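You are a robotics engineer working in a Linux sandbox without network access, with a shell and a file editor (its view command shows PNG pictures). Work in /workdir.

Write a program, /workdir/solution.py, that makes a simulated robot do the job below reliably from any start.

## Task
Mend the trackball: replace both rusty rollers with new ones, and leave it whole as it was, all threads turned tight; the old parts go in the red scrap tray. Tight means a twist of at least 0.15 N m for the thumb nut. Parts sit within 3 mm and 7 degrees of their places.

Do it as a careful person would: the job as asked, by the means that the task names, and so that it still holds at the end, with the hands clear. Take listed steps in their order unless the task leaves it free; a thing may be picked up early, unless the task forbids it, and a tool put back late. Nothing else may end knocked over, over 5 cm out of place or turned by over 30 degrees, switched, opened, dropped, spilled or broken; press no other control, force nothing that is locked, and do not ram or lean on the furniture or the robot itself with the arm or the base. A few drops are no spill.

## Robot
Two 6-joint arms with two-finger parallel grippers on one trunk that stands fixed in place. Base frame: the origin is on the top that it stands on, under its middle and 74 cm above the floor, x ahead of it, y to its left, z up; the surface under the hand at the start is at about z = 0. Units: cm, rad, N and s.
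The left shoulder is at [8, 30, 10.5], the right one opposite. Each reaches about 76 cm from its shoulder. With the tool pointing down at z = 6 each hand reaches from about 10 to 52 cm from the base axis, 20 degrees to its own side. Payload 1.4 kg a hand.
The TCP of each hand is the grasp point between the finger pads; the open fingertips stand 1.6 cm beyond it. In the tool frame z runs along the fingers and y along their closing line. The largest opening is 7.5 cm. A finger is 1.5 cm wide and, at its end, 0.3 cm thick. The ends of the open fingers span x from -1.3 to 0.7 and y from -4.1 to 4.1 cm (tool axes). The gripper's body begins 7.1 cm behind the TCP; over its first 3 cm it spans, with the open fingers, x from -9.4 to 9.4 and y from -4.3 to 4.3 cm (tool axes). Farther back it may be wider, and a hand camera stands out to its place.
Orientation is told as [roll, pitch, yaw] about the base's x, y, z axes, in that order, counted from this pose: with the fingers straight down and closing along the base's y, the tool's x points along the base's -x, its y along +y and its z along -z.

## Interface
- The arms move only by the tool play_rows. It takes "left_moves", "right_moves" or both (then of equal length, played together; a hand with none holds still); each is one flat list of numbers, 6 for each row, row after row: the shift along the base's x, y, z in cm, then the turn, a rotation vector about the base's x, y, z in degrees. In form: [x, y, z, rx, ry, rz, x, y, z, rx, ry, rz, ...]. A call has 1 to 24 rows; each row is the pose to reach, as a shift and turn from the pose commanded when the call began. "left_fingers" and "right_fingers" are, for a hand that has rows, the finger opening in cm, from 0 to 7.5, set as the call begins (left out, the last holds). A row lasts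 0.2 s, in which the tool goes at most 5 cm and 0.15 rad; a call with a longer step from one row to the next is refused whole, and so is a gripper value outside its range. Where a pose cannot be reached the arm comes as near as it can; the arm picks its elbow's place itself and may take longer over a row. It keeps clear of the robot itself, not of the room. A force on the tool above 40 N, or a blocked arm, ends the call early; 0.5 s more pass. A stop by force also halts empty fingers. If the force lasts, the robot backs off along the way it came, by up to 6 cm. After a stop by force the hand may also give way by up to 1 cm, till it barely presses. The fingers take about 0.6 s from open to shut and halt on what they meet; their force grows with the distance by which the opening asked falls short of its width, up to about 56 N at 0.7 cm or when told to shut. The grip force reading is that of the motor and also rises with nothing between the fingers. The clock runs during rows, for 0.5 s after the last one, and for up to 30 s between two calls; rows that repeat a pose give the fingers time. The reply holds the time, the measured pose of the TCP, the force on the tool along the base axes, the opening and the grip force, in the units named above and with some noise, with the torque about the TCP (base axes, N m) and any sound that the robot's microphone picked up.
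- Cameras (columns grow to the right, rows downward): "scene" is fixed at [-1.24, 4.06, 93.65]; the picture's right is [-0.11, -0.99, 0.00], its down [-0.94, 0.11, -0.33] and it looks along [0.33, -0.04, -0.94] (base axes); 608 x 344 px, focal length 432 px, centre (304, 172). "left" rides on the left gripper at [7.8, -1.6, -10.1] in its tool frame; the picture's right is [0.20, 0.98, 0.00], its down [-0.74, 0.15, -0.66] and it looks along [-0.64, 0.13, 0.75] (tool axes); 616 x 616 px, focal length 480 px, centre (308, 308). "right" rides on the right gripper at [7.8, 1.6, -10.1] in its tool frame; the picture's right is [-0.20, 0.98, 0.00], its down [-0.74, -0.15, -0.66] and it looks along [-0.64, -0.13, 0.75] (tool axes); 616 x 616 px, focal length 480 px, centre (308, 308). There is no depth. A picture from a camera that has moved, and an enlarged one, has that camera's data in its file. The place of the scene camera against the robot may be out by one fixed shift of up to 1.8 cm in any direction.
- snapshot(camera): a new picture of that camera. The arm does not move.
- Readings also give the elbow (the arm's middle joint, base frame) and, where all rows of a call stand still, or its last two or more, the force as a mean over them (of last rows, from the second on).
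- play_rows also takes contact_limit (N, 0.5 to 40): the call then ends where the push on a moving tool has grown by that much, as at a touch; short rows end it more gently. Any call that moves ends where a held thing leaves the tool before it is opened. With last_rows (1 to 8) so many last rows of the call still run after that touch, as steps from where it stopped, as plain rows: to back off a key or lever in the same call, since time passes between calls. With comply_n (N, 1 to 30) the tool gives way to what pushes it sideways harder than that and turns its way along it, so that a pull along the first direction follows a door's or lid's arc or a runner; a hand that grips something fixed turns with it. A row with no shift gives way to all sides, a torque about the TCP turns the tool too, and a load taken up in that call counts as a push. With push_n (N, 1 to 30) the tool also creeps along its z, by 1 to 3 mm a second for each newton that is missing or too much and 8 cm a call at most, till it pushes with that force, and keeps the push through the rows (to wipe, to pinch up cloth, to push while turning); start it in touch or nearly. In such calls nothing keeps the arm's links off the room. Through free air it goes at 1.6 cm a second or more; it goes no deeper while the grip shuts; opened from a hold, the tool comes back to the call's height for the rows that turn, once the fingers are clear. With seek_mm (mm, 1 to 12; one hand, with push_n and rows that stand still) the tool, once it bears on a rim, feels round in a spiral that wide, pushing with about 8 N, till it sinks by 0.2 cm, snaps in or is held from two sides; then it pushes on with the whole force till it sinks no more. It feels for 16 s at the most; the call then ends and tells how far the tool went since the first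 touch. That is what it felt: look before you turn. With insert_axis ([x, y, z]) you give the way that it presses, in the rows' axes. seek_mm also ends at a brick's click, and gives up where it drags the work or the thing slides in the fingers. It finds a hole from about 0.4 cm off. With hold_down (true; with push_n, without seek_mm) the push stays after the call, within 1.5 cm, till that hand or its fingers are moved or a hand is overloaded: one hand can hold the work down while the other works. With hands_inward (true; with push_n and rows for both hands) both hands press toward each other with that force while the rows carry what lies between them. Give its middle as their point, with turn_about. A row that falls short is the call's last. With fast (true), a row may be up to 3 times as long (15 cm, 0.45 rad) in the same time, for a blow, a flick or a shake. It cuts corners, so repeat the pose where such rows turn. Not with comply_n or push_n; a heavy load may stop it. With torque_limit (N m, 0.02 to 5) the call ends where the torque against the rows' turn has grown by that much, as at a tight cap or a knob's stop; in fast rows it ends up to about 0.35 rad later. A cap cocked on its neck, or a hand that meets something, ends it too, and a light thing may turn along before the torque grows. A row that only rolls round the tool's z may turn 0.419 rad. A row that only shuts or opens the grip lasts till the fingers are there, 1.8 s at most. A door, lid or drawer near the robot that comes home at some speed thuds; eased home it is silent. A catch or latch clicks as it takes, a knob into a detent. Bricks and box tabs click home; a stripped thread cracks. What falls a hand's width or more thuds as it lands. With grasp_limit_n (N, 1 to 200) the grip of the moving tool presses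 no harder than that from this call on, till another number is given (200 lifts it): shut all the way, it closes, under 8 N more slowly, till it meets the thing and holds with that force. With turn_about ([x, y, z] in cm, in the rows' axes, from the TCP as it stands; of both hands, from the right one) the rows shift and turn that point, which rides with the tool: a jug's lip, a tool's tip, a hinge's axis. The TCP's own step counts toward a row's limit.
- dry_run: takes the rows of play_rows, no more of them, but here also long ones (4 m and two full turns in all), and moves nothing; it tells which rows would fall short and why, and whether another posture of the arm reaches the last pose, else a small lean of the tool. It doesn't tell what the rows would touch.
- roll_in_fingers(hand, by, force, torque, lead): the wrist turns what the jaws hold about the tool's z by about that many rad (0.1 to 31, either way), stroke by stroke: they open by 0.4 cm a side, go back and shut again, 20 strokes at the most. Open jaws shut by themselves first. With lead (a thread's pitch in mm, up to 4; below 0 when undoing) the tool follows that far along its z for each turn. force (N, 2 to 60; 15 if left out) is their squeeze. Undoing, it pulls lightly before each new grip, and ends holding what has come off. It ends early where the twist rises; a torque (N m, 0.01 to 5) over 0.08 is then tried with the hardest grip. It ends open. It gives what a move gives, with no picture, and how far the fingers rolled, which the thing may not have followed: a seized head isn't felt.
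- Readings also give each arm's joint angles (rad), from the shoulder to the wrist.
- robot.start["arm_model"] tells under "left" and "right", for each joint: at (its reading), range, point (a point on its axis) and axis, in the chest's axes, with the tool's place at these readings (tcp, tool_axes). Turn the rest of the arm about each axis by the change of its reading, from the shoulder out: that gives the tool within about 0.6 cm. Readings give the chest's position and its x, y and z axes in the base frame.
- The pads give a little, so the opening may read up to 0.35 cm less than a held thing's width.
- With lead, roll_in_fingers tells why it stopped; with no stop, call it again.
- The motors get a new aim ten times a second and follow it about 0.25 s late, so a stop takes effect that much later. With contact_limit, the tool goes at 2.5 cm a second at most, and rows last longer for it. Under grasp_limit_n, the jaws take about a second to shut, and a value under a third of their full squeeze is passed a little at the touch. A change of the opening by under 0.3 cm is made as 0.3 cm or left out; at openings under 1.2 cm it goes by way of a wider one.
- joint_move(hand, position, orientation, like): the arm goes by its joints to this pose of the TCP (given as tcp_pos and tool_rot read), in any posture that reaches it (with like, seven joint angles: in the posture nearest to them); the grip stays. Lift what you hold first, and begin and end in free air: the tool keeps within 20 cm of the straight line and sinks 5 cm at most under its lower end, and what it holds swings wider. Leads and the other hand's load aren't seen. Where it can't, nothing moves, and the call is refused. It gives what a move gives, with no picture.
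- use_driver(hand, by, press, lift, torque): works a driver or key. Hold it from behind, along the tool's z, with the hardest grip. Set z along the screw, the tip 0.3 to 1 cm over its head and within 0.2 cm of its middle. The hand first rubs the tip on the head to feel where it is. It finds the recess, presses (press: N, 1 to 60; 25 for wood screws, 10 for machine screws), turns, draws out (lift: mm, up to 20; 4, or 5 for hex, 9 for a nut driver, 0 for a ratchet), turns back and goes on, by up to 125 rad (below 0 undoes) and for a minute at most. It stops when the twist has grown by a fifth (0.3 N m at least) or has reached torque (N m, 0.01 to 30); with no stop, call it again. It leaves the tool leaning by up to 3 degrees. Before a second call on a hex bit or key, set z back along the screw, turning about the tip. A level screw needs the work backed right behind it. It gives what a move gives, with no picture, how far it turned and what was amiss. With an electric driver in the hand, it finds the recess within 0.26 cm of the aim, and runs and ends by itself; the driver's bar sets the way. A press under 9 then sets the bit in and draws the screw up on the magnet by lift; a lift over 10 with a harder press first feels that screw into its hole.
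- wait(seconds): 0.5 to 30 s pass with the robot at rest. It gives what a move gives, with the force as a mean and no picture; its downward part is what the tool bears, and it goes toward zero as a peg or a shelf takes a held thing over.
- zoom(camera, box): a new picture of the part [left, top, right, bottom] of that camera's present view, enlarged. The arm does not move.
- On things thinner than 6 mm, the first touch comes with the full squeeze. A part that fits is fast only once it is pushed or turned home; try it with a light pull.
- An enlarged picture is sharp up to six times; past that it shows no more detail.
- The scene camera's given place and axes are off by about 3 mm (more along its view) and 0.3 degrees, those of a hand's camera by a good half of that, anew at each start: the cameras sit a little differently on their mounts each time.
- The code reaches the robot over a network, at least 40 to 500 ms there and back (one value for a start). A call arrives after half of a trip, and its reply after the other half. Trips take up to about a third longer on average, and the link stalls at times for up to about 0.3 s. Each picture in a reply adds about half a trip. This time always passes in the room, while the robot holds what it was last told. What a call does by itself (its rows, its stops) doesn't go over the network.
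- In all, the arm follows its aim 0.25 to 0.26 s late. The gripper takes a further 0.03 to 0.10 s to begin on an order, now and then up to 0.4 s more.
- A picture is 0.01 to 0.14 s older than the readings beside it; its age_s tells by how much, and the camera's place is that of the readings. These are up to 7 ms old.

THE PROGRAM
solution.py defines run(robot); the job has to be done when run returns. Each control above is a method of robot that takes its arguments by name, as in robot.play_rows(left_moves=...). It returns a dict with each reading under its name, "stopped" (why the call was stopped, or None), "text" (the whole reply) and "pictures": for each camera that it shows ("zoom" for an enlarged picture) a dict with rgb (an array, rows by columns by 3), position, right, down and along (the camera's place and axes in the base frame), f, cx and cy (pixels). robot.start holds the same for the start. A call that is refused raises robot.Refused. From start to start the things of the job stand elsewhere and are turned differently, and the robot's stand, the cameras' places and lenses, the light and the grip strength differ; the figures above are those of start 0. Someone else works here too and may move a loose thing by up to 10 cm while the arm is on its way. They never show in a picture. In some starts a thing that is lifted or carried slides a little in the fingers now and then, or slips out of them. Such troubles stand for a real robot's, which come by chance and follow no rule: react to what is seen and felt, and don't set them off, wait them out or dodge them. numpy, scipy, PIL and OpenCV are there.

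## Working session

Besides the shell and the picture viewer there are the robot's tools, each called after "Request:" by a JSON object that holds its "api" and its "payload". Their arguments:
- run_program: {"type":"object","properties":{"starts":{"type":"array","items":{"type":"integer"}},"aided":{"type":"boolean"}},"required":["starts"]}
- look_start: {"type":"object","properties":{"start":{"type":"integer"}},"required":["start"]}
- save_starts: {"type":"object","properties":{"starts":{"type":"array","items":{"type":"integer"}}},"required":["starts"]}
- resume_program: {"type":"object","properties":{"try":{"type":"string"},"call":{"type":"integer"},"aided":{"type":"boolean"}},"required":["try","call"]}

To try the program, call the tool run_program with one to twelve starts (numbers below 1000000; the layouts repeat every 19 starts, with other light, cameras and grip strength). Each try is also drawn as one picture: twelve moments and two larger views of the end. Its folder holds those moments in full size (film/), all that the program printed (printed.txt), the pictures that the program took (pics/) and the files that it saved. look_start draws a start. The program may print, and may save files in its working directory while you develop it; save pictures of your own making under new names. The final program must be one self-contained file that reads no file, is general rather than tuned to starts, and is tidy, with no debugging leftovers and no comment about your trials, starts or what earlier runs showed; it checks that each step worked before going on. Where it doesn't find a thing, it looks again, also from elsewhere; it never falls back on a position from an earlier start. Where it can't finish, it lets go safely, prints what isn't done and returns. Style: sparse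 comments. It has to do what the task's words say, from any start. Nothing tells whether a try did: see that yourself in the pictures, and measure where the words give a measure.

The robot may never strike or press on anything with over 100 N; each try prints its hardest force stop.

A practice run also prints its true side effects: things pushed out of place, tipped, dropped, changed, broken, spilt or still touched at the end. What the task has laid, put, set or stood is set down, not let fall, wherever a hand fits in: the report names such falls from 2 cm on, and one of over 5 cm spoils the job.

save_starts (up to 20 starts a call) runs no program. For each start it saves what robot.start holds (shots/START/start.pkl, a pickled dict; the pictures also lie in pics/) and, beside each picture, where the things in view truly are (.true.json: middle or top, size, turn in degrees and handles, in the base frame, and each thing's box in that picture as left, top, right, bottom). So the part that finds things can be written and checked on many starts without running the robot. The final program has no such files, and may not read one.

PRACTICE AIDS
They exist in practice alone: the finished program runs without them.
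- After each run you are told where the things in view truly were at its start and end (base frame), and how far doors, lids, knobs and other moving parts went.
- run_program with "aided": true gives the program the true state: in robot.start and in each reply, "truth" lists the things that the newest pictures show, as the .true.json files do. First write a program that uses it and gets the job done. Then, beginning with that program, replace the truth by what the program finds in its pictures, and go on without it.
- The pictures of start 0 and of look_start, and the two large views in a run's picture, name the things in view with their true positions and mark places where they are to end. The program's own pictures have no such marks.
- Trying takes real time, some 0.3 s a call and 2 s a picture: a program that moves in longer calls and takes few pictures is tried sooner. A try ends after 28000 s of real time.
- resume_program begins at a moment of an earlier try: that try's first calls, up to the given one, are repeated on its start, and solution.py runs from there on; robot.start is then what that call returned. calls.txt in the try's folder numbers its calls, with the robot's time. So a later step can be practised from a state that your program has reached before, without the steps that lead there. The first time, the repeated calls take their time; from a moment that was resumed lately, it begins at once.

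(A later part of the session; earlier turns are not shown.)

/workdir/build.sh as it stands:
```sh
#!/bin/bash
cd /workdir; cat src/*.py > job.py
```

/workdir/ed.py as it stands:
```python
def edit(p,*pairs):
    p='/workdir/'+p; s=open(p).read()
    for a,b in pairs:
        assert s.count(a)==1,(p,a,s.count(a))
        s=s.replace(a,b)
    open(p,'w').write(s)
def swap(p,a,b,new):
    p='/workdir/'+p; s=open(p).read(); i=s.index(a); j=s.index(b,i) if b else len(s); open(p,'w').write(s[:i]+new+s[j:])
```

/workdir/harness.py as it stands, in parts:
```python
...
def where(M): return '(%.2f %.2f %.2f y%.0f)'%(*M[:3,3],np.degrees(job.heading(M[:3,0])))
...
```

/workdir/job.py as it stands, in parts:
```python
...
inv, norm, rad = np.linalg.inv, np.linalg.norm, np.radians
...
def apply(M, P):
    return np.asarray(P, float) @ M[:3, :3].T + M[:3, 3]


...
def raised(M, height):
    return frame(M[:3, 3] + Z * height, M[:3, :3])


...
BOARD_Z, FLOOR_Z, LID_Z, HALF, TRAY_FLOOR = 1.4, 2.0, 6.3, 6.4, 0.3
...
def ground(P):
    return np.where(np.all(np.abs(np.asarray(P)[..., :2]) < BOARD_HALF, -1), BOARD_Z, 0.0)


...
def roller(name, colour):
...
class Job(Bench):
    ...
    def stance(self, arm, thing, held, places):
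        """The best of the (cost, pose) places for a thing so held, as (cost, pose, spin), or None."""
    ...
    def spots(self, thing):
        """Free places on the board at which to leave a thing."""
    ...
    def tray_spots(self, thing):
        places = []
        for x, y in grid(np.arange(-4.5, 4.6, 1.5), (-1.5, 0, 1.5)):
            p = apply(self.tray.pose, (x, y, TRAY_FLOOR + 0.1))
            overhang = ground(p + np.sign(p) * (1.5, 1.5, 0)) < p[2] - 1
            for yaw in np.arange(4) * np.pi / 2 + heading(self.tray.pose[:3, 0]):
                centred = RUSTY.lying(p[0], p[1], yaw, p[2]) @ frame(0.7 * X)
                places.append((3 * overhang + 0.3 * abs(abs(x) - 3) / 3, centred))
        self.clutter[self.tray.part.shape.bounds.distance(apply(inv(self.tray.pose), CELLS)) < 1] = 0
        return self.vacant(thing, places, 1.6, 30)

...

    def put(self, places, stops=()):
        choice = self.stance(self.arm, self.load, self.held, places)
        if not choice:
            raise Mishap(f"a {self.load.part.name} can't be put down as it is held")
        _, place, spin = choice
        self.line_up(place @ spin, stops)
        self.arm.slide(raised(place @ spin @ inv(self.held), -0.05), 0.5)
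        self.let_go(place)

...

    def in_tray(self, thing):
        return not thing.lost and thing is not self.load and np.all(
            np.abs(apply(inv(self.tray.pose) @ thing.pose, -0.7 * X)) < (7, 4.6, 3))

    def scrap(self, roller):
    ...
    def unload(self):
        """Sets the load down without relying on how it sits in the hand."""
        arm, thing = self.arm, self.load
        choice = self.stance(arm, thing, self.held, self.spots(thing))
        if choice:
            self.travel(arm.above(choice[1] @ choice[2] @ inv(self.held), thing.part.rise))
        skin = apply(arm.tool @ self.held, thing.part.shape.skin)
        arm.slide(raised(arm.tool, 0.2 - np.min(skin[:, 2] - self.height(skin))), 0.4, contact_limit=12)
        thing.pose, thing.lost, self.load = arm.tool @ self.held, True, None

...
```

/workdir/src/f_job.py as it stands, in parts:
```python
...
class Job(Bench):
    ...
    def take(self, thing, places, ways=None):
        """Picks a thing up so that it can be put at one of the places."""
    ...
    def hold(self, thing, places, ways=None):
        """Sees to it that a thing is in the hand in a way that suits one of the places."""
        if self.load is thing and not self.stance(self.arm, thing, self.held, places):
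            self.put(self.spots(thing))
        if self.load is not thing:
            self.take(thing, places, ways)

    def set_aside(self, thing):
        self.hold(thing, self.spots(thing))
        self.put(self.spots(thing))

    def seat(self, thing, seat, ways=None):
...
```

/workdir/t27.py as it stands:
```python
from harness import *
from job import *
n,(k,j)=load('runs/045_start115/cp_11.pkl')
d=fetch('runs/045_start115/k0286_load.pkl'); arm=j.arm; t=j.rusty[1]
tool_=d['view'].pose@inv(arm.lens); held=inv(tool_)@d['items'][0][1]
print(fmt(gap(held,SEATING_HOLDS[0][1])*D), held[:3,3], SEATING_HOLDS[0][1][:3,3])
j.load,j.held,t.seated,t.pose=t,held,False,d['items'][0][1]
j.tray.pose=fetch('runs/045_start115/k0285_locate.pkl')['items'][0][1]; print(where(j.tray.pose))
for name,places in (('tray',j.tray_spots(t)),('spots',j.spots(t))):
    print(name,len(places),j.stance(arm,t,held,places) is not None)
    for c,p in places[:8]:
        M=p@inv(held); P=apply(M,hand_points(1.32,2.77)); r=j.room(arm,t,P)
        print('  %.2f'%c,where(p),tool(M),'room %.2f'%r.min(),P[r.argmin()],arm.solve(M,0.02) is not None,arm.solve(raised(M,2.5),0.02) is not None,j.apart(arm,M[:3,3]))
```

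```bash
cd /workdir && cat src/a_geom.py src/b_models.py
```

```text
import cv2
import numpy as np
from scipy.spatial.transform import Rotation

inv, norm, rad = np.linalg.inv, np.linalg.norm, np.radians
X, Y, Z = np.eye(3)
DOWN = np.diag([-1.0, 1.0, -1.0])
HERE = np.eye(4)
HANDS = ("left", "right")


class Mishap(Exception):
    """A step went wrong; it may be tried again."""


# ---------------------------------------------------------------- geometry

def turn(w):
    return cv2.Rodrigues(np.asarray(w, float))[0]


def rotvec(R):
    return Rotation.from_matrix(R[:3, :3]).as_rotvec()


def frame(p=(0, 0, 0), R=np.eye(3)):
    M = np.eye(4)
    M[:3, :3], M[:3, 3] = R, p
    return M


def flat(x, y, z=0.0, yaw=0.0):
    return frame((x, y, z), turn(Z * yaw))


def spun(axis, degrees):
    return frame(R=turn(axis * rad(degrees)))


def apply(M, P):
    return np.asarray(P, float) @ M[:3, :3].T + M[:3, 3]


def nudge(M, d):
    """M shifted by d[:3] and turned by d[3:] about its own origin, in the outer axes."""
    return frame(M[:3, 3] + d[:3], turn(d[3:]) @ M[:3, :3])


def raised(M, height):
    return frame(M[:3, 3] + Z * height, M[:3, :3])


def gap(A, B):
    return np.r_[A[:3, 3] - B[:3, 3], rotvec(A[:3, :3] @ B[:3, :3].T)]


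def unit(v):
    return v / (norm(v, axis=-1, keepdims=True) + 1e-12)


def heading(v):
    return np.arctan2(v[1], v[0])


def wrap(a, period=2 * np.pi):
    return (a + period / 2) % period - period / 2


# ---------------------------------------------------------------- shapes

def segment(a, b, step):
    a, b = np.asarray(a, float), np.asarray(b, float)
    n = max(2, int(norm(b - a) / step))
    return np.c_[a + np.outer((np.arange(n) + 0.5) / n, b - a), np.tile(unit(b - a), (n, 1))]


def circle(centre, radius, axis, step):
    u = unit(np.cross(axis, np.eye(3)[np.argmin(np.abs(axis))]))
    v = np.cross(axis, u)
    a = np.linspace(0, 2 * np.pi, max(16, int(2 * np.pi * radius / step)), endpoint=False)[:, None]
    return np.c_[centre + radius * (np.cos(a) * u + np.sin(a) * v), np.cos(a) * v - np.sin(a) * u]


def rectangle(x, y, z, step, corner=0.0):
    return np.vstack([segment((corner - x, s * y, z), (x - corner, s * y, z), step) for s in (-1, 1)]
                     + [segment((s * x, corner - y, z), (s * x, y - corner, z), step) for s in (-1, 1)])


class Solid:
    """A box, cylinder or sphere along the axes: `curved` lists the axes across which it is round."""

    def __init__(self, centre, half, curved=(), step=None):
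        self.centre, self.half = np.array(centre, float), np.array(half, float)
        self.curved, self.step = list(curved), step
        self.straight = [k for k in range(3) if k not in curved]

    def edges(self, eye):
        c, h, step = self.centre, self.half, self.step
        if not self.curved:
            out = []
            for k in range(3):
                along, u, v = np.roll(np.diag(h), -k, 0)
                out += [segment(c + i * u + j * v - along, c + i * u + j * v + along, step)
                        for i in (-1, 1) for j in (-1, 1)]
            return out
        r = h[self.curved[0]]
        to_eye = eye - c
        to_eye[self.straight] = 0
        s = min(r / norm(to_eye), 1.0)
        middle, reach = c + unit(to_eye) * r * s, r * np.sqrt(1 - s * s)
        if not self.straight:
            return [circle(middle, reach, unit(to_eye), step)]
        axis = np.eye(3)[self.straight[0]]
        end, side = axis * h, np.cross(axis, unit(to_eye)) * reach
        return ([circle(c + i * end, r, axis, step) for i in (-1, 1)]
                + [segment(middle + i * side - end, middle + i * side + end, step) for i in (-1, 1)])

    def hides(self, eye, P):
        half = self.half - 0.012
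        o, d = (eye - self.centre) / half, (P - eye) / half
        first, last = np.zeros(len(P)), np.ones(len(P))
        for k in self.straight:
            t = (np.array([[-1], [1]]) - o[k]) / np.where(d[:, k] == 0, 1e-12, d[:, k])
            first, last = np.maximum(first, t.min(0)), np.minimum(last, t.max(0))
        if self.curved:
            o, d = o[self.curved], d[:, self.curved]
            a, b = (d * d).sum(1) + 1e-12, d @ o
            root = np.sqrt(np.maximum(b * b - a * (o @ o - 1), 0))
            first, last = np.maximum(first, (-b - root) / a), np.minimum(last, (-b + root) / a)
        return first < last

    def distance(self, P):
        d = np.abs(P - self.centre)
        out = (d - self.half)[:, self.straight]
        if self.curved:
            out = np.c_[out, norm(d[:, self.curved], axis=1) - self.half[self.curved[0]]]
        return norm(np.maximum(out, 0), axis=1) + np.minimum(out.max(1), 0)

    def skin(self):
        U = np.stack(np.meshgrid(*[np.linspace(-1, 1, 3 + int(1.4 * h)) for h in self.half]), -1).reshape(-1, 3)
        U = U[np.abs(U).max(1) == 1]
        U[:, self.curved] = unit(U[:, self.curved])
        return self.centre + U * self.half


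def box(x, y, z, step=None):
    span = np.array([x, y, z], float)
    return Solid(span.mean(1), np.abs(span[:, 1] - span[:, 0]) / 2, (), step)


def peg(x, y, z, radius, step=None):
    return Solid((x, y, np.mean(z)), (radius, radius, (z[1] - z[0]) / 2), (0, 1), step)


def rod(x, radius, step=None):
    return Solid((np.mean(x), 0, 0), ((x[1] - x[0]) / 2, radius, radius), (1, 2), step)


def walls(x, y, z, thick):
    return ([box((-x, x), (s * y, s * (y - thick)), z) for s in (-1, 1)]
            + [box((s * x, s * (x - thick)), (-y, y), z) for s in (-1, 1)])


class Shape:
    """Solids (those with a step show their edges) and further edges, as points with tangents."""

    def __init__(self, solids, lines=()):
        self.solids, self.lines = list(solids), list(lines)
        self.skin = np.vstack([np.zeros((0, 3))] + [s.skin() for s in self.solids])
        P = np.vstack([self.skin] + [E[:, :3] for E in self.lines])
        self.bounds = box(*zip(P.min(0) - 0.1, P.max(0) + 0.1))

    def hides(self, eye, P):
        hidden = self.bounds.hides(eye, P)
        if hidden.any():
            Q = P[hidden]
            hidden[hidden] = np.any([np.zeros(len(Q), bool)] + [s.hides(eye, Q) for s in self.solids], axis=0)
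        return hidden

    def edges(self, eye):
        E = np.vstack(self.lines + [e for s in self.solids if s.step for e in s.edges(eye)])
        return E[~self.hides(eye, E[:, :3])]

    def distance(self, P):
        d = self.bounds.distance(P)
        near = d < 3
        if near.any():
            d[near] = np.min([s.distance(P[near]) for s in self.solids], axis=0)
        return d


class Group:
    """Shapes, each with its pose."""

    def __init__(self, items):
        self.items = [(shape, M, inv(M)) for shape, M in items]

    def hides(self, eye, P):
        hidden = np.zeros(len(P), bool)
        for shape, _, back in self.items:
            hidden |= shape.hides(apply(back, eye), apply(back, P))
        return hidden

    def edges(self, eye):
        out = []
        for shape, M, back in self.items:
            E = shape.edges(apply(back, eye))
            out.append(np.c_[apply(M, E[:, :3]), E[:, 3:] @ M[:3, :3].T])
        E = np.vstack(out)
        return E[~self.hides(eye, E[:, :3])]

    def distance(self, P):
        return np.min([shape.distance(apply(back, P)) for shape, _, back in self.items], axis=0)


# ---------------------------------------------------------------- the hand

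TIP, SPARE = 1.48, 1.45


def pointing(yaw, lean=0.0, towards=None):
    """Fingers down with the camera facing along yaw, then their tips leant towards a heading."""
    towards = yaw if towards is None else towards
    return turn(lean * np.array([np.sin(towards), -np.cos(towards), 0])) @ turn(Z * yaw) @ DOWN


def facing(M):
    return heading(M[:3, 1]) - np.pi / 2


def finger_points(width, side):
    """Corners of one finger: along its outer edge on the camera's side, then along its pad's far edge."""
    P = np.array([(0.66, 0.267, 1.38), (0.685, 0.708, -1.21), (0.675, 1.644, -3.42),
                  (-0.89, -0.039, 1.18), (-4.36, 0.134, -2.92), (0.5, -0.039, TIP), (-0.65, -0.039, TIP),
                  (0.664, 0.02, TIP), (0.664, 0.15, TIP)])
    return (P + (0, width / 2, 0)) * (1, side, 1)


def fingers(width):
    return Shape([], [segment(P[a], P[b], step) for P in (finger_points(width, s) for s in (-1, 1))
                      for a, b, step in ((0, 1, 0.2), (1, 2, 0.2), (3, 4, 0.2), (5, 6, 0.18), (7, 8, 0.04))])


def hand_points(*widths):
    P = [(x, y, z) for x in (-9.4, -4.7, 0, 4.7, 9.4) for y in (-4.5, 0, 4.5) for z in (-7.1, -12)]
    for z in (TIP, 1.1, 0.6, 0, -0.7, -1.5, -2.4, -3.4, -5):
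        far, thick = max(-0.65 - 0.84 * (TIP - z), -5.5), np.interp(z, (-5, -3.4, -1.2, TIP), (2.3, 1.65, 0.7, 0.27))
        for x in np.linspace(far, 0.68, 5):
            P += [(x, s * (w / 2 + np.interp(x, (far, 0), (0.25, thick))), z) for s in (-1, 1) for w in widths]
    return np.array(P)


LINK = Solid((0, 0, 0), [4.5] * 3, (0, 1, 2))
HAND = Shape([box((-9.4, 9.4), (-5, 5), (-26, -7)), box((-5.5, 1), (-5.5, 5.5), (-7, TIP))])


# ---------------------------------------------------------------- the parts, in the trackball's frame

BOARD_Z, FLOOR_Z, LID_Z, HALF, TRAY_FLOOR = 1.4, 2.0, 6.3, 6.4, 0.3
BOARD_HALF = np.array([15.0, 37.0])
STUDS = [flat(-5, 5, LID_Z), flat(5, -5, LID_Z)]
SEATS = [flat(3.35, 0, 3.6, np.pi / 2), flat(0, 3.35, 3.6)]
BALL_SEAT, BALL_REST = flat(0, 0, 4.92), flat(9, 14, 4.66)
THREAD, LEAD = 0.56, 0.1 / (2 * np.pi)
TIGHT = (0.42, 0.3)  # N m as read, at once or over a long turn: 0.15, the joints' friction and a margin


def bearings(foot):
    solids = []
    for s, stop in ((1, -0.12), (-1, -0.5)):
        x = (1.2 * s, 1.7 * s)
        solids += [box(x, (-1.08, 1.08), (-foot, -0.82), 0.3),
                   box((1.77 * s, 2.06 * s), (-0.6, 0.6), (-foot, stop), 0.3)]
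        solids += [box(x, (0.85 * t, 1.08 * t), (-0.82, -0.17), 0.3) for t in (-1, 1)]
    return Shape(solids)


BOARD = Shape([box((-15, 15), (-37, 37), (0, BOARD_Z), 0.8)])
BLOCKS = Shape([box(*((6.43 * s, 7.55 * s), (-1.79, 1.79))[::k], (BOARD_Z, 2.37), 0.4)
                for s in (-1, 1) for k in (-1, 1)])
RING = Shape([peg(9, 14, (BOARD_Z, 2.22), 1.89, 0.3)], [circle((9, 14, 2.22), 1.49, Z, 0.3)])
BASE = Shape(walls(HALF, HALF, (BOARD_Z, 4), 0.4)
             + [peg(*M[:2, 3], z, r, 0.2) for M in STUDS for z, r in (((FLOOR_Z, 5.97), 0.67), ((5.97, 6.83), 0.29))],
             [rectangle(h, h, z, 0.35) for h, z in ((HALF, 4), (6, 4), (6, FLOOR_Z), (HALF, BOARD_Z))])
CRADLES = [(bearings(1.8), flat(x, y, 3.2, np.pi / 2)) for x, y in ((-2.5, -19), (-10, -19), (-1.5, 32.5), (-9, 32.5))]
AROUND = [(shape, HERE) for shape in (BOARD, BLOCKS, RING)] + CRADLES
INSIDE = [(bearings(1.6), M) for M in SEATS]
IDLER = (Shape([rod((-0.75, 0.75), 0.7)]), flat(-2.37, -2.37, 3.6, -np.pi / 4))
LEAFLET = (Shape([box((0, 1), (-25, 25), (0, 33))]), frame((15, 0, 0), turn(Y * 0.61)))
WALL = (Shape([box((-50, 50), (-60, -52), (0, 70))]), HERE)
TRUNK = Shape([peg(0, 0, (0, 70), 4.5)] + [box((-4, 11), (20 * s, 40 * s), (0, 2)) for s in (-1, 1)]
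              + [peg(6, 30 * s, (0, 14), 6) for s in (-1, 1)])


def ground(P):
    return np.where(np.all(np.abs(np.asarray(P)[..., :2]) < BOARD_HALF, -1), BOARD_Z, 0.0)


class Part:
    """A kind of thing: how it looks, how it lies, and how it may be held.

    paints: points of each colour; the first colour, at `key`, is what a search starts from.
    lies: (a pose in which it rests, the yaws to search), the usual one first; loose: axes it is seen to turn about.
    holds: (cost, its pose in the hand); spins: turns that leave it the same.
    rise: how far it is lifted straight up; stops: heights at which it is lined up on its way into a seat.
    """

    def __init__(self, name, shape, paints, key, lies, loose, grain,
                 holds=(), spins=(HERE,), width=0.0, length=0.0, force=30, rise=2.5, seats=(), stops=()):
        self.name, self.shape, self.key, self.grain = name, shape, np.array(key, float), grain
        self.paints = {colour: np.array(P, float)[:, :3] for colour, P in paints.items()}
        self.lies, self.rest, self.loose = lies, lies[0][0], np.array(loose, float)
        self.holds, self.spins, self.force, self.rise = holds, spins, force, rise
        self.width, self.length, self.opening = width, length, width + SPARE
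        self.seats, self.stops = seats, stops

    def across(self, held):
        """The width that the fingers close on."""
        return self.length if self.length and abs(held[1, 0]) > 0.7 else self.width

    def lying(self, x, y, yaw=0.0, z=None):
        return flat(x, y, ground((x, y)) if z is None else z, yaw) @ self.rest

    def levelled(self, pose, z=0.0):
        """The nearest pose in which it rests on a level at a height."""
        k = 0 if self.length else 2
        tilts = [np.arccos(rest[2, k]) - np.arccos(np.clip(pose[2, k], -1, 1)) for rest, _ in self.lies]
        best = np.argmin(np.abs(tilts))
        upright = turn(tilts[best] * unit(np.cross(Z, pose[:3, k]))) @ pose[:3, :3]
        return frame((*pose[:2, 3], z + self.lies[best][0][2, 3]), upright)

    def propped(self, pose, height):
        """A level pose and, where the part's far end is over another level, the pose tipped onto that."""
        ends = apply(pose, [self.key, self.key + self.length * X])
        step = np.diff(height(ends))[0]
        if not 0.5 < abs(step) < 2:
            return [pose]
        return [pose, pose @ frame(self.key, turn(-Y * step / self.length)) @ frame(-self.key)]

    def off(self, pose, place):
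        """How far a pose lies from a place, and by what angle that can be seen."""
        turned = [np.arccos(np.clip(pose[:3, k] @ place[:3, k], -1, 1))
                  for k in range(3) if np.delete(self.loose, k).all()]
        return norm(pose[:3, 3] - place[:3, 3]), max(turned, default=0.0)

    def slack(self, pose, shift, turns, axes=np.eye(3)):
        """Likely errors along and about the given axes, less the turns that can't be seen."""
        seen = pose[:3, :3] @ np.diag(self.loose) @ pose[:3, :3].T
        out = np.zeros((6, 6))
        out[:3, :3], out[3:, 3:] = axes * shift, seen @ (axes * turns)
        return out


def grip_at(point, pitch, yaw=0, pad=(0, 0, 0)):
    """A part's pose in the hand when a point of it lies at a point between the pads."""
    return frame(pad) @ inv(frame(point, pointing(rad(yaw), rad(pitch))))


def roller_holds(cost, x, yaws, pitches):
    return [(cost + abs(pitch - 10) / 15, grip_at((x, 0, 0), pitch, yaw, (-0.25, 0, TIP - 0.6)))
            for yaw in yaws for pitch in pitches]


SEATING_HOLDS = roller_holds(0, 0, [0], (10, 5, 15, 0, 20, 26, -8))
ROLLER_HOLDS = (SEATING_HOLDS + roller_holds(1, 0, [180], (10, 5, 15, 0, 20, 26, -8))
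                + roller_holds(2, 1.2, (0, 180), (10, 0, 20)) + roller_holds(2, -1.2, (0, 180), (10, 0, 20))
                + roller_holds(2.5, -0.7, (90, -90), [10]))


def roller(name, colour):
    shape = Shape([rod((-1.2, 1.2), 0.7, 0.15), rod((1.2, 1.7), 0.8, 0.15), rod((-1.7, -1.2), 0.8, 0.15),
                   rod((-2.9, -1.7), 0.3, 0.15), rod((-3.1, -2.9), 1.3, 0.15)])
    paints = {"black": np.vstack([circle(X * x, 0.62, X, 1) for x in (-3.1, -2.9)]),
              colour: np.vstack([circle(X * x, 0.7, X, 1) for x in (-0.9, -0.5, 0.5, 0.9)])}
    return Part(name, shape, paints, (-3, 0, 0), [(frame((0, 0, 0.98), turn(Y * 0.107)), range(0, 360, 15))],
                (0, 1, 1), 0.4, ROLLER_HOLDS, [spun(X, a) for a in range(-32, 33, 4)], width=1.32, length=4.7,
                seats=SEATS, stops=(1.0, 0.5, 0.2))


def nut_holds(height):
    return [(pitch / 15, grip_at((0, 0, height), pitch, 0, (-0.2, 0, 0))) for pitch in range(0, 22, 3)]


NEW, RUSTY = roller("new roller", "grey"), roller("rusty roller", "orange")
NUT = Part("thumb nut", Shape([peg(0, 0, (0.32, 1.2), 1.228, 0.15), peg(0, 0, (0, 0.32), 0.68, 0.15)],
                              [circle((0, 0, z), 0.32, Z, 0.15) for z in (0, 1.2)]),
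           {"black": np.vstack([circle(Z * z, 0.85, Z, 1) for z in (0.32, 1.2)] + [circle(0.76 * Z, 1.22, Z, 1)])},
           (0, 0, 0.9), [(HERE, [0]), (flat(0, 0, 1.228) @ spun(Y, 90), range(0, 180, 15)),
                         (flat(0, 0, 1.2) @ spun(Y, 180), [0])], (1, 1, 0), 0.3,
           nut_holds(1.75), [spun(Z, a) for a in range(0, 360, 15)], width=2.27, seats=STUDS, stops=(0.7, 0.25))
TIGHTENING_HOLDS = nut_holds(2.0)  # higher, so that the fingertips can't rub on the cover
OVERTURNED = flat(0, 0, 1.52) @ spun(Y, 180)
TIPPING_HOLDS = [(cost, grip_at((0, 0, 0.76), pitch, 0, (x, 0, TIP - depth))) for pitch in range(0, 360, 10)
                 for cost, x, depth in ((0, 0, 0.7), (0.2, 0, 0.25), (0.4, 0.45, 0.15), (0.4, -0.45, 0.15))]
BALL = Part("ball", Shape([Solid((0, 0, 0), [2.86] * 3, (0, 1, 2), 0.25)]),
            {"orange": np.vstack([circle(Z * z, r, Z, 1) for z, r in ((2.7, 0.95), (2.05, 2.0))])},
            (0, 0, 0), [(flat(0, 0, 2.86), [0])], (0, 0, 0), 0.6,
            [(pitch / 15, grip_at((0, 0, 0), pitch, 0, (-0.1, 0, TIP - 0.52 + 0.008 * pitch)))
             for pitch in range(0, 25, 4)],
            [spun(Z, a) for a in range(0, 360, 15)], width=5.62, rise=3.5, seats=(BALL_SEAT, BALL_REST), stops=(0.9,))
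COVER = Part("cover", Shape([box((-HALF, HALF), (-HALF, HALF), (4, LID_Z), 0.35)]
                            + [box((-0.8 * s, 3.15 * s), (4.25 * s, 5.15 * s), (LID_Z, 7.3), 0.25) for s in (-1, 1)],
                            [circle((0, 0, LID_Z), 2.75, Z, 0.3)] + [circle(M[:3, 3], 0.37, Z, 0.15) for M in STUDS]),
             {"pale": circle((0, 0, LID_Z), 3.7, Z, 1)}, (0, 3.6, LID_Z),
             [(flat(0, 0, -4), range(-90, 90, 10))], (1, 1, 1), 0.8,
             [(abs(pitch - 6) / 15, grip_at((x * s, 4.7 * s, 7.98), pitch, yaw + 90 - 90 * s))
              for s in (1, -1) for x, yaw in ((0.2, 0), (1.0, 180)) for pitch in range(0, 25, 3)],
             width=0.9, force=200, rise=5.0, seats=(HERE,), stops=(3.2, 1.4, 1.1, 0.6))
TRAY = Part("scrap tray", Shape(walls(7.3, 4.85, (0, 2.48), 0.15),
                                [rectangle(x, y, z, 0.3, 0.9)
                                 for x, y, z in ((7.5, 5, 2.48), (7.23, 4.74, 2.48), (7.3, 4.85, 0))]),
            {"red": rectangle(6, 3.7, 2.5, 1.5)}, (0, 0, 1.5), [(HERE, range(0, 180, 10))], (1, 1, 1), 0.8)
WHOLE = Part("trackball", Group(AROUND + [(BASE, HERE), (COVER.shape, HERE), (BALL.shape, BALL_SEAT)]
                                + [(NUT.shape, M) for M in STUDS]),
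             {"orange": apply(BALL_SEAT, BALL.paints["orange"]), "grey": COVER.paints["pale"],
              "black": np.vstack([apply(M, circle(1.2 * Z, 0.8, Z, 1)[:, :3]) for M in STUDS])},
             (0, 0, 7), [(HERE, range(-45, 46, 5))], (1, 1, 1), 0.8)
```

```bash
cd /workdir && cat > e1.py <<'EOF'
from ed import edit
edit('src/f_job.py',
("""            p = apply(self.tray.pose, (x, y, TRAY_FLOOR + 0.1))
            overhang = ground(p + np.sign(p) * (1.5, 1.5, 0)) < p[2] - 1
""",
"""            p = apply(self.tray.pose, (x, y, TRAY_FLOOR + 0.1))
            p[2] = max(p[2], ground(p) + TRAY_FLOOR + 0.1)
            overhang = ground(p + np.sign(p) * (1.5, 1.5, 0)) < p[2] - 1
"""),
("""    def put(self, places, stops=()):
        choice = self.stance(self.arm, self.load, self.held, places)
        if not choice:
""",
"""    def landing(self, places, drops=(0, 0.3, 0.6)):
        \"\"\"The stance in which to let go of the load: a little above its place if the fingertips stand out below it.\"\"\"
        for drop in drops:
            choice = self.stance(self.arm, self.load, self.held, [(cost, raised(pose, drop)) for cost, pose in places])
            if choice:
                return choice

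    def put(self, places, stops=()):
        choice = self.landing(places, [0]) if stops else self.landing(places)
        if not choice:
"""),
("""        choice = self.stance(arm, thing, self.held, self.spots(thing))
        if choice:
            self.travel""",
"""        choice = self.landing(self.spots(thing))
        if choice:
            self.travel"""),
("""    def in_tray(self, thing):
        return not thing.lost and thing is not self.load and np.all(
            np.abs(apply(inv(self.tray.pose) @ thing.pose, -0.7 * X)) < (7, 4.6, 3))
""",
"""    def in_tray(self, roller):
        \"\"\"Whether a roller lies within the tray's walls, with neither end propped on them.\"\"\"
        if roller.lost or roller is self.load:
            return False
        ends = apply(inv(self.tray.pose) @ roller.pose, [-3 * X, 1.7 * X])
        propped = (ends[:, 2] > 2.3) & np.any(np.abs(ends[:, :2]) > (6.6, 4.15), 1)
        return np.all(np.abs(ends.mean(0)) < (7, 4.6, 3)) and not propped.any()
"""))
EOF
python e1.py && ./build.sh && awk 'length>120' job.py && cat >> t27.py <<'EOF'

j.arm=arm
for name,places in (('tray',j.tray_spots(t)),('spots',j.spots(t))):
    c=j.landing(places); print(name, c and (round(c[0],2), where(c[1])))
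EOF
python t27.py; ls runs/045_start115 | head -80; grep -n "scrap\|tray" runs/045_start115/trace.txt | tail -30
```

```text
[-0.25 -0.03 -0.46 0.0 -0.3 0.2] [-0.5  -0.03  0.42] [-0.25  0.    0.88]
(8.59 -23.38 1.05 y90)
tray 30 True
  0.00 (10.09 -19.68 2.71 y90) (10.06 -20.20 3.10 y90 l4) room 0.18 [ 11.72 -20.79   1.58] True True True
  0.00 (10.09 -21.07 2.71 y-90) (10.11 -20.55 3.10 y-90 l4) room 0.18 [  8.46 -19.97   1.58] True True True
  0.00 (8.59 -21.07 2.71 y-90) (8.61 -20.55 3.10 y-90 l4) room 0.18 [  6.96 -19.97   1.58] True True True
  0.00 (9.29 -20.38 2.71 y-0) (8.76 -20.35 3.10 y0 l4) room 0.18 [  8.18 -22.01   1.58] True True True
  0.00 (8.59 -19.68 2.71 y90) (8.56 -20.20 3.10 y90 l4) room 0.18 [ 10.22 -20.79   1.58] True True True
  0.00 (7.89 -20.38 2.71 y180) (8.42 -20.40 3.10 y-180 l4) room 0.18 [  9.   -18.74   1.58] False False True
  0.00 (7.09 -21.07 2.71 y-90) (7.11 -20.55 3.10 y-90 l4) room 0.18 [  5.46 -19.97   1.58] True True True
  0.00 (7.09 -19.68 2.71 y90) (7.06 -20.20 3.10 y90 l4) room 0.18 [  8.72 -20.78   1.58] True True True
spots 30 False
  0.47 (-12.00 -0.00 2.38 y72) (-12.18 -0.49 2.77 y72 l4) room -0.15 [-10.78  -1.55   1.25] True True True
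  0.63 (-12.00 -0.00 2.38 y26) (-12.48 -0.21 2.77 y27 l4) room -0.15 [-12.26  -1.95   1.25] True True True
  0.63 (-12.00 -0.00 2.38 y118) (-11.78 -0.47 2.77 y118 l4) room -0.15 [-10.04  -0.21   1.25] True True True
  0.78 (-12.00 -0.00 2.38 y-17) (-12.49 0.17 2.77 y-16 l4) room -0.15 [-13.52  -1.25   1.25] True True True
  0.78 (-12.00 -0.00 2.38 y161) (-11.51 -0.19 2.77 y161 l4) room -0.15 [-10.43   1.18   1.25] True True True
  0.49 (-12.00 4.00 2.38 y74) (-12.17 3.51 2.77 y74 l4) room -0.15 [-10.74   2.48   1.25] True True True
  0.65 (-12.00 4.00 2.38 y28) (-12.47 3.78 2.77 y28 l4) room -0.15 [-12.21   2.04   1.25] True True True
  0.65 (-12.00 4.00 2.38 y120) (-11.76 3.53 2.77 y120 l4) room -0.15 [-10.04   3.85   1.25] True True True
tray (np.float64(0.39), '(9.29 -20.38 2.71 y-0)')
spots (np.float64(1.04), '(-12.00 -0.00 2.68 y72)')
calls.txt
cp_00.pkl
cp_01.pkl
cp_02.pkl
cp_03.pkl
cp_04.pkl
cp_05.pkl
cp_06.pkl
cp_07.pkl
cp_08.pkl
cp_09.pkl
cp_10.pkl
cp_11.pkl
cp_12.pkl
cp_13.pkl
cp_14.pkl
cp_15.pkl
cp_16.pkl
cp_17.pkl
cp_18.pkl
cp_19.pkl
cp_20.pkl
film
film.png
k0004_board.pkl
k0006_peer.pkl
k0008_peer.pkl
k0010_peer.pkl
k0017_spot001.pkl
k0017_spot002.pkl
k0017_spot003.pkl
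k0017_spot004.pkl
k0019_peer.pkl
k0021_peer.pkl
k0023_peer.pkl
k0025_locate.pkl
k0027_locate.pkl
k0029_locate.pkl
k0032_locate.pkl
k0034_gauge.pkl
k0040_gauge.pkl
k0045_gauge.pkl
k0050_gauge.pkl
k0054_gauge.pkl
k0060_gauge.pkl
k0065_gauge.pkl
k0070_gauge.pkl
k0076_gauge.pkl
k0086_gauge.pkl
k0096_gauge.pkl
k0110_load.pkl
k0113_load.pkl
k0117_locate.pkl
k0119_gauge.pkl
k0123_gauge.pkl
k0127_gauge.pkl
k0132_gauge.pkl
k0135_gauge.pkl
k0141_gauge.pkl
k0144_gauge.pkl
k0147_gauge.pkl
k0152_gauge.pkl
k0160_gauge.pkl
k0169_gauge.pkl
k0184_load.pkl
k0186_load.pkl
k0190_locate.pkl
k0192_locate.pkl
k0196_locate.pkl
k0198_locate.pkl
k0204_load.pkl
k0206_load.pkl
k0210_locate.pkl
k0212_locate.pkl
k0214_locate.pkl
k0216_locate.pkl
k0222_load.pkl
k0224_load.pkl
k0229_load.pkl
k0233_locate.pkl
14:#10 STEP 2 finding the tray and the new rollers
17:#17   spot scrap tray None 0.0s
20:#17   spot scrap tray ('0.82/1.00', '(8.46 -22.86 2.00 y91)') 1.4s
22:#17 STEP 3 finding the tray and the new rollers
30:#25   locate scrap tray 0.67/0.75 [-0.86 -0.40 -1.09 -2.4 3.9 -0.6] (7.60 -23.27 0.91 y90)  case - ar -
32:#27   locate scrap tray 0.67/0.83 [0.91 0.28 0.66 1.1 -2.0 0.2] (8.52 -22.98 1.55 y90)  case 0.74/80[0.73 0.20 0.50 0.4 -0.7 0.0] ar 0.67/231[-0.05 -0.08 0.09 0.0 -0.3 -0.2]
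34:#27 STEP 4 finding the tray and the new rollers
38:#29 STEP 5 finding the tray and the new rollers
169:#233 STEP 10 scrapping the rusty rollers
181:#249   locate scrap tray 0.59/0.73 [0.09 -0.41 -0.18 -1.1 0.4 -0.2] (8.63 -23.39 1.36 y90)  case - ar -
187:#255 STEP 11 scrapping the rusty rollers
198:#285   locate scrap tray 0.65/0.68 [-0.04 0.01 -0.31 -0.5 0.9 -0.2] (8.59 -23.38 1.05 y90)  case - ar -
413:#730 STEP 18 checking the scrap tray
421:#736 STEP 19 checking the scrap tray
```

```bash
cd /workdir && cat > e1.py <<'EOF'
from ed import edit
edit('src/f_job.py',
("""        self.hold(thing, self.spots(thing))
        self.put(self.spots(thing))
""",
"""        if self.load is not thing:
            self.take(thing, self.spots(thing))
        self.put(self.spots(thing))
"""))
EOF
python e1.py && ./build.sh && cat src/c_view.py
```

```text
# ---------------------------------------------------------------- fitting shapes to pictures

def sample(image, uv):
    uv = np.asarray(uv, np.float32)
    return cv2.remap(image, uv[..., 0], uv[..., 1], cv2.INTER_LINEAR, borderMode=cv2.BORDER_REPLICATE)


class View:
    """A picture, its camera's pose, and the part of it that the fingers leave free."""

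    def __init__(self, picture):
        self.rgb, self.f = picture["rgb"], picture["f"]
        self.middle = np.array([picture["cx"], picture["cy"]]) - 0.5
        u, _, v = np.linalg.svd(np.c_[picture["right"], picture["down"], picture["along"]])
        self.pose = frame(picture["position"], u @ v)
        self.size = np.array(self.rgb.shape[1::-1])
        self.free = np.ones(self.rgb.shape[:2], np.uint8)
        self.screens, self.maps, self.masks = Group([]), {}, {}
        self.tone = cv2.GaussianBlur(np.sqrt(self.rgb.astype(np.float32) + 6), (0, 0), 0.9)

    def pixels(self, Q):
        return Q[..., :2] / np.maximum(Q[..., 2:], 0.5) * self.f + self.middle

    def project(self, P):
        return self.pixels(apply(inv(self.pose), P))

    def on_plane(self, uv, z):
        uv = np.asarray(uv, float)
        ray = np.concatenate([(uv - self.middle) / self.f, np.ones_like(uv[..., :1])], -1) @ self.pose[:3, :3].T
        return self.pose[:3, 3] + ray * ((z - self.pose[2, 3]) / np.minimum(ray[..., 2:], -1e-3))

    def shows(self, uv, margin=3):
        inside = np.all((uv >= margin) & (uv < self.size - 1 - margin), -1)
        i = np.clip(np.rint(uv), 0, self.size - 1).astype(int)
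        return inside & (self.free[i[..., 1], i[..., 0]] > 0)

    def sees(self, P):
        seen = self.shows(self.project(P))
        seen[seen] = ~self.screens.hides(self.pose[:3, 3], P[seen])
        return seen

    def block(self, points, margin=7):
        hull = cv2.convexHull(np.rint(self.project(points)).astype(np.int32))
        cv2.fillConvexPoly(self.free, hull, 0)
        cv2.polylines(self.free, [hull], True, 0, margin)

    def edges(self, shape, M):
        """The shape's edge points that can be seen when it stands at M, in its own frame."""
        E = shape.edges(apply(inv(M), self.pose[:3, 3]))
        return E[self.sees(apply(M, E[:, :3]))]

    def shown(self, shape, M):
        """The share of a shape's edges that nothing else hides."""
        return len(self.edges(shape, M)) / len(shape.edges(apply(inv(M), self.pose[:3, 3])))

    def mask(self, colour):
        """Where the picture has a colour; tint and brightness are judged against the blue board."""
        if not self.masks:
            r, g, b = np.moveaxis(2 * np.log(self.tone), 2, 0)
            r, b = r - g, b - g
            blue = (r < -0.06) & (r > -0.33) & (b > 0.01) & (b < 0.28) & (g > 4.2) & (self.free > 0)
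            uv = np.argwhere(blue[::4, ::4])[:, ::-1] * 4
            u, v = uv[ground(self.on_plane(uv, BOARD_Z)) > 0].T
            r0, b0, g0 = -0.17, 0.11, np.percentile(g, 70)
            if len(u) > 300:
                r0, b0, g0 = (np.median(c[v, u]) for c in (r, b, g))
            plain = (np.abs(r) < 0.36) & (np.abs(b) < 0.36)
            dark = np.full(g.shape, g0 - 0.6)
            for tinted in (r > 0.76, r < -0.36):  # the tray and the table lend black things their colour
                dark[tinted] = np.median(np.r_[g[tinted], g0]) - 0.5
            self.masks = {"black": (np.abs(b) < 0.3) & (cv2.erode(g, np.ones((3, 3))) < dark),
                          "grey": plain & (g > g0 - 1.1),
                          "pale": plain & (r - b > r0 - b0 + 0.17) & (g > g0 - 0.9),
                          "orange": (r > 0.36) & (b < -0.22 * r - 0.15), "red": (r > 0.6) & (b > -0.22 * r - 0.1),
                          "bare": (np.hypot(r - r0, b - b0) < 0.11) & (g > g0 - 1.0) | (r < -0.4)}
        return self.masks[colour]

    def share(self, colour, P, unseen=0.5):
        """The share of the points (last but one axis) that show in a colour."""
        uv = self.project(P)
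        i = np.clip(np.rint(uv), 0, self.size - 1).astype(int)
        return np.where(self.shows(uv), self.mask(colour)[i[..., 1], i[..., 0]], unseen).mean(-1)

    def normals(self, E, M):
        uv = self.project(apply(M, E[:, :3]))
        t = unit(self.project(apply(M, E[:, :3] + 0.01 * E[:, 3:6])) - uv)
        return uv, t[:, ::-1] * (1, -1)

    def edge_maps(self, spread):
        """Edge strength from 0 to 255 for each of 12 directions, spread over so many pixels."""
        if not self.maps:
            gx, gy = (cv2.Sobel(self.tone, cv2.CV_32F, *k, scale=1 / 8) for k in ((1, 0), (0, 1)))
            xx, xy, yy = (gx * gx).sum(2), (gx * gy).sum(2), (gy * gy).sum(2)
            self.maps[0] = []
            for a in np.arange(12) * np.pi / 12:
                c, s = np.float32(np.cos(a)), np.float32(np.sin(a))
                across = np.maximum(c * c * xx + 2 * c * s * xy + s * s * yy, 0)
                e = np.maximum(np.sqrt(across) - 2 * np.sqrt(np.maximum(xx + yy - across, 0)) - 0.04, 0)
                self.maps[0].append((255 * e / (e + 0.2)).astype(np.uint8) * self.free)
        if spread not in self.maps:
            disc = cv2.getStructuringElement(cv2.MORPH_RECT, (2 * (spread // 2) + 1,) * 2)
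            self.maps[spread] = np.array([cv2.blur(cv2.dilate(m, disc), disc.shape) for m in self.maps[0]])
        return self.maps[spread]

    def scores(self, E, poses, spread):
        """How well the edge points E lie on the picture's edges, for each of many poses."""
        C = inv(self.pose) @ poses
        Q = E[:, :3] @ C[:, :3, :3].transpose(0, 2, 1) + C[:, None, :3, 3]
        uv = self.pixels(Q)
        t = self.pixels(Q + 0.01 * E[:, 3:6] @ C[:, :3, :3].transpose(0, 2, 1)) - uv
        way = np.rint(np.arctan2(-t[..., 0], t[..., 1]) * 12 / np.pi).astype(int) % 12
        i = np.clip(np.rint(uv), 0, self.size - 1).astype(int)
        return np.where(self.shows(uv), self.edge_maps(spread)[way, i[..., 1], i[..., 0]] / 255, 0.15).mean(1)

    def offsets(self, uv, n, reach):
        """For each point, how far along n the best edge lies, and its strength from 0 to 1."""
        d = np.arange(-reach - 1, reach + 1.01, 0.5)
        line = uv[:, None] + n[:, None] * d[:, None]
        t = (n[:, ::-1] * (1, -1))[:, None]
        colour = sum(sample(self.tone, line + k * t) for k in (-1.5, 0, 1.5)) / 3
        g = norm(colour[:, 2:] - colour[:, :-2], axis=2)
        mid, d = g[:, 1:-1], d[2:-2]
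        peak = (mid >= g[:, :-2]) & (mid > g[:, 2:])
        strength = np.maximum(mid - 0.05, 0) / (mid + 0.15) * peak
        k = np.argmax(strength * np.exp(-0.5 * (d / (0.7 * reach)) ** 2), 1)
        rows = np.arange(len(uv))
        a, b, c = g[rows, k], g[rows, k + 1], g[rows, k + 2]
        return d[k] + 0.25 * np.clip((a - c) / np.minimum(a - 2 * b + c, -1e-6), -1, 1), strength[rows, k]


class Fit:
    """A shape's pose near a guess. The columns of `slack` are its likely errors: shifts and turns.

    quality: how well its edges agree with the views; weakest: the same for the worst direction of edge.
    """

    def __init__(self, views, shape, guess, slack):
        self.views, self.shape, self.guess = views, shape, guess
        self.slack = np.diag(slack) if np.ndim(slack) == 1 else slack
        self.u, self.quality = np.zeros(self.slack.shape[1]), 0.0

    @property
    def pose(self):
        return nudge(self.guess, self.slack @ self.u)

    def poses(self, U):
        D = U @ self.slack.T
        out = np.tile(self.guess, (len(U), 1, 1))
        out[:, :3, :3] = Rotation.from_rotvec(D[:, 3:]).as_matrix() @ self.guess[:3, :3]
        out[:, :3, 3] += D[:, :3]
        return out

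    def rows(self, view, E):
        """Pixels and normals of the edge points, and how they move along these with each column."""
        uv, n = view.normals(E, self.pose)
        moved = self.poses(self.u + 1e-3 * np.eye(len(self.u)))
        return uv, n, np.array([((view.project(apply(M, E[:, :3])) - uv) * n).sum(1) for M in moved]).T * 1e3

    def search(self, tries=4):
        """Annealed random search, then a fine fit from several of its best ends."""
        rng, count, size = np.random.default_rng(0), 1500, len(self.u)
        edges = [view.edges(self.shape, self.guess) for view in self.views]
        edges = [(v, E[::len(E) // 150 + 1]) for v, E in zip(self.views, edges) if len(E) > 8]
        if not edges:
            return self.refine()
        J = np.vstack([self.rows(v, E)[2] for v, E in edges])
        H = J.T @ J / len(J)
        U = rng.standard_normal((2 * count, size))
        U[0] = 0
        for spread in [s for s in (24, 16, 12, 8, 6) if s < 1.2 * np.sqrt(np.trace(H))] + [4, 2]:
            step = np.linalg.cholesky(inv(H * size / (0.6 * spread) ** 2 + 4 * np.eye(size)))
            for _ in range(2):
                score = np.mean([v.scores(E, self.poses(U), spread) for v, E in edges], 0) - 0.003 * (U * U).sum(1)
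                best = self.distinct(U[np.argsort(-score)[:300]], H, 0.4 * spread, 40)
                U = np.vstack([best, np.repeat(best, count // len(best), 0)])
                U[len(best):] += rng.standard_normal((len(U) - len(best), size)) @ step.T
        ends = []
        for self.u in list(self.distinct(best, H, 3.0, tries)) + [np.zeros(size)]:
            self.refine((4, 3, 2))
            ends.append((self.quality - 0.003 * self.u @ self.u, self.u))
        self.u = max(ends, key=lambda e: e[0])[1]
        return self.refine((2, 2))

    @staticmethod
    def distinct(U, H, apart, count):
        kept = []
        while len(U) and len(kept) < count:
            kept.append(U[0])
            U = U[np.einsum("ij,jk,ik->i", U - U[0], H, U - U[0]) > apart ** 2]
        return np.array(kept)

    def refine(self, reaches=(8, 6, 4, 3, 2, 2)):
        self.quality, self.count, self.covariance = 0.0, 0, self.slack @ self.slack.T
        for reach in reaches:
            found = []
            for view in self.views:
                E = view.edges(self.shape, self.pose)
                if len(E):
                    uv, n, moves = self.rows(view, E)
                    found.append((moves, n, *view.offsets(uv, n, reach)))
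            if sum(len(each[0]) for each in found) < 10:
                self.quality = 0.0
                break
            J, n, d, w = map(np.concatenate, zip(*found))
            du = np.zeros(len(self.u))
            for width in (reach, 0.6 * reach, 0.4 * reach, 0.4 * reach):
                # neighbouring points err together, so each counts for little
                k = 0.2 * w / (1 + ((d - J @ du) / width) ** 2) ** 2
                A = J.T @ (J * k[:, None]) + np.eye(len(du))
                du = np.linalg.solve(A, J.T @ (k * d) - self.u)
            self.u = self.u + du
            w = w * np.exp(-0.5 * ((d - J @ du) / 1.2) ** 2)
            self.quality, self.count = w.mean(), len(w)
            self.weakest = np.linalg.eigvals(inv(n.T @ n + 1e-6 * np.eye(2)) @ (n.T * w) @ n).real.min()
            self.covariance = self.slack @ inv(A) @ self.slack.T
        return self


def painted(view, part, pose):
    """How well the worst of a part's colours agrees with the view."""
    shares = []
    for colour, P in part.paints.items():
        P = apply(pose, P[~part.shape.hides(apply(inv(pose), view.pose[:3, 3]), P)])
        P = P[view.sees(P)]
        if len(P) > 2:
            shares.append(view.share(colour, P))
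    return min(shares, default=0.0)


def match(view, part, guess, slack, least=0.4, sure=0.66, wide=True):
    """A fit of the part near a guess, if its edges agree with the view and, unless they are sure, its colours."""
    fit = Fit([view], part.shape, guess, slack)
    fit = fit.search() if wide else fit.refine((5, 4, 3, 2, 2))
    fit.share = view.shown(part.shape, fit.pose)
    if fit.quality > least and fit.share > 0.25 and (fit.quality > sure or painted(view, part, fit.pose) > 0.6):
        return fit


def hunches(view, part, rest, yaws, height, allowed, most=5):
    """Likely poses of a part that rests in a given way anywhere in a view, the best first."""
    uv = np.argwhere((view.mask(next(iter(part.paints))) & (view.free > 0))[::2, ::2])[:, ::-1] * 2
    eye, lift = view.pose[:3, 3], apply(rest, part.key)[2]
    P = np.vstack([view.on_plane(uv, lift + height(view.on_plane(uv, lift + z))[:, None]) for z in (BOARD_Z, LID_Z)])
    P = P[allowed(P)]
    P = P[np.unique(np.rint(P / part.grain), axis=0, return_index=True)[1]]
    blocks, found = np.unique(P[:, :2] // max(8, norm(eye) / 5), axis=0, return_inverse=True)[1].ravel(), []
    for Q in (P[blocks == k] for k in np.unique(blocks)):
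        spread = int(np.clip(0.6 * part.grain * view.f / norm(Q[0] - eye) + 1, 1, 8)) * 2
        for yaw in yaws:
            poses = np.tile(spun(Z, yaw) @ rest, (len(Q), 1, 1))
            poses[:, :3, 3] = Q - poses[0, :3, :3] @ part.key
            own = apply(inv(poses.mean(0)), eye)
            colour = np.ones(len(Q))
            for name, points in part.paints.items():
                points = points[~part.shape.hides(own, points)]
                if len(points):
                    colour *= view.share(name, points @ poses[0, :3, :3].T + poses[:, None, :3, 3])
            if colour.max() > 0.4:
                E, poses, colour = part.shape.edges(own), poses[colour > 0.4], colour[colour > 0.4]
                score = view.scores(E[::len(E) // 90 + 1], poses, spread) * np.sqrt(colour)
                found += [(score[k], poses[k]) for k in np.argsort(-score)[:2] if score[k] > 0.25]
    kept = []
    for _, M in sorted(found, key=lambda f: -f[0]):
        if len(kept) < most and all(norm(gap(M, N) * (1, 1, 1, 3, 3, 3)) > 4 * part.grain for N in kept):
            kept.append(M)
    return kept


def detect(view, part, height, allowed):
    """Fits of the part anywhere in a view."""
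    turns = np.array([0.4, 0.4, 0.35]) / (1 + 5 * part.grain)
    fits = [match(view, part, M, part.slack(M, (0.6, 0.6, 0.6), turns), sure=1 if part is NUT else 0.66)
            for lie in part.lies for level in hunches(view, part, *lie, height, allowed)
            for M in part.propped(level, height)]
    return [fit for fit in fits if fit]
```

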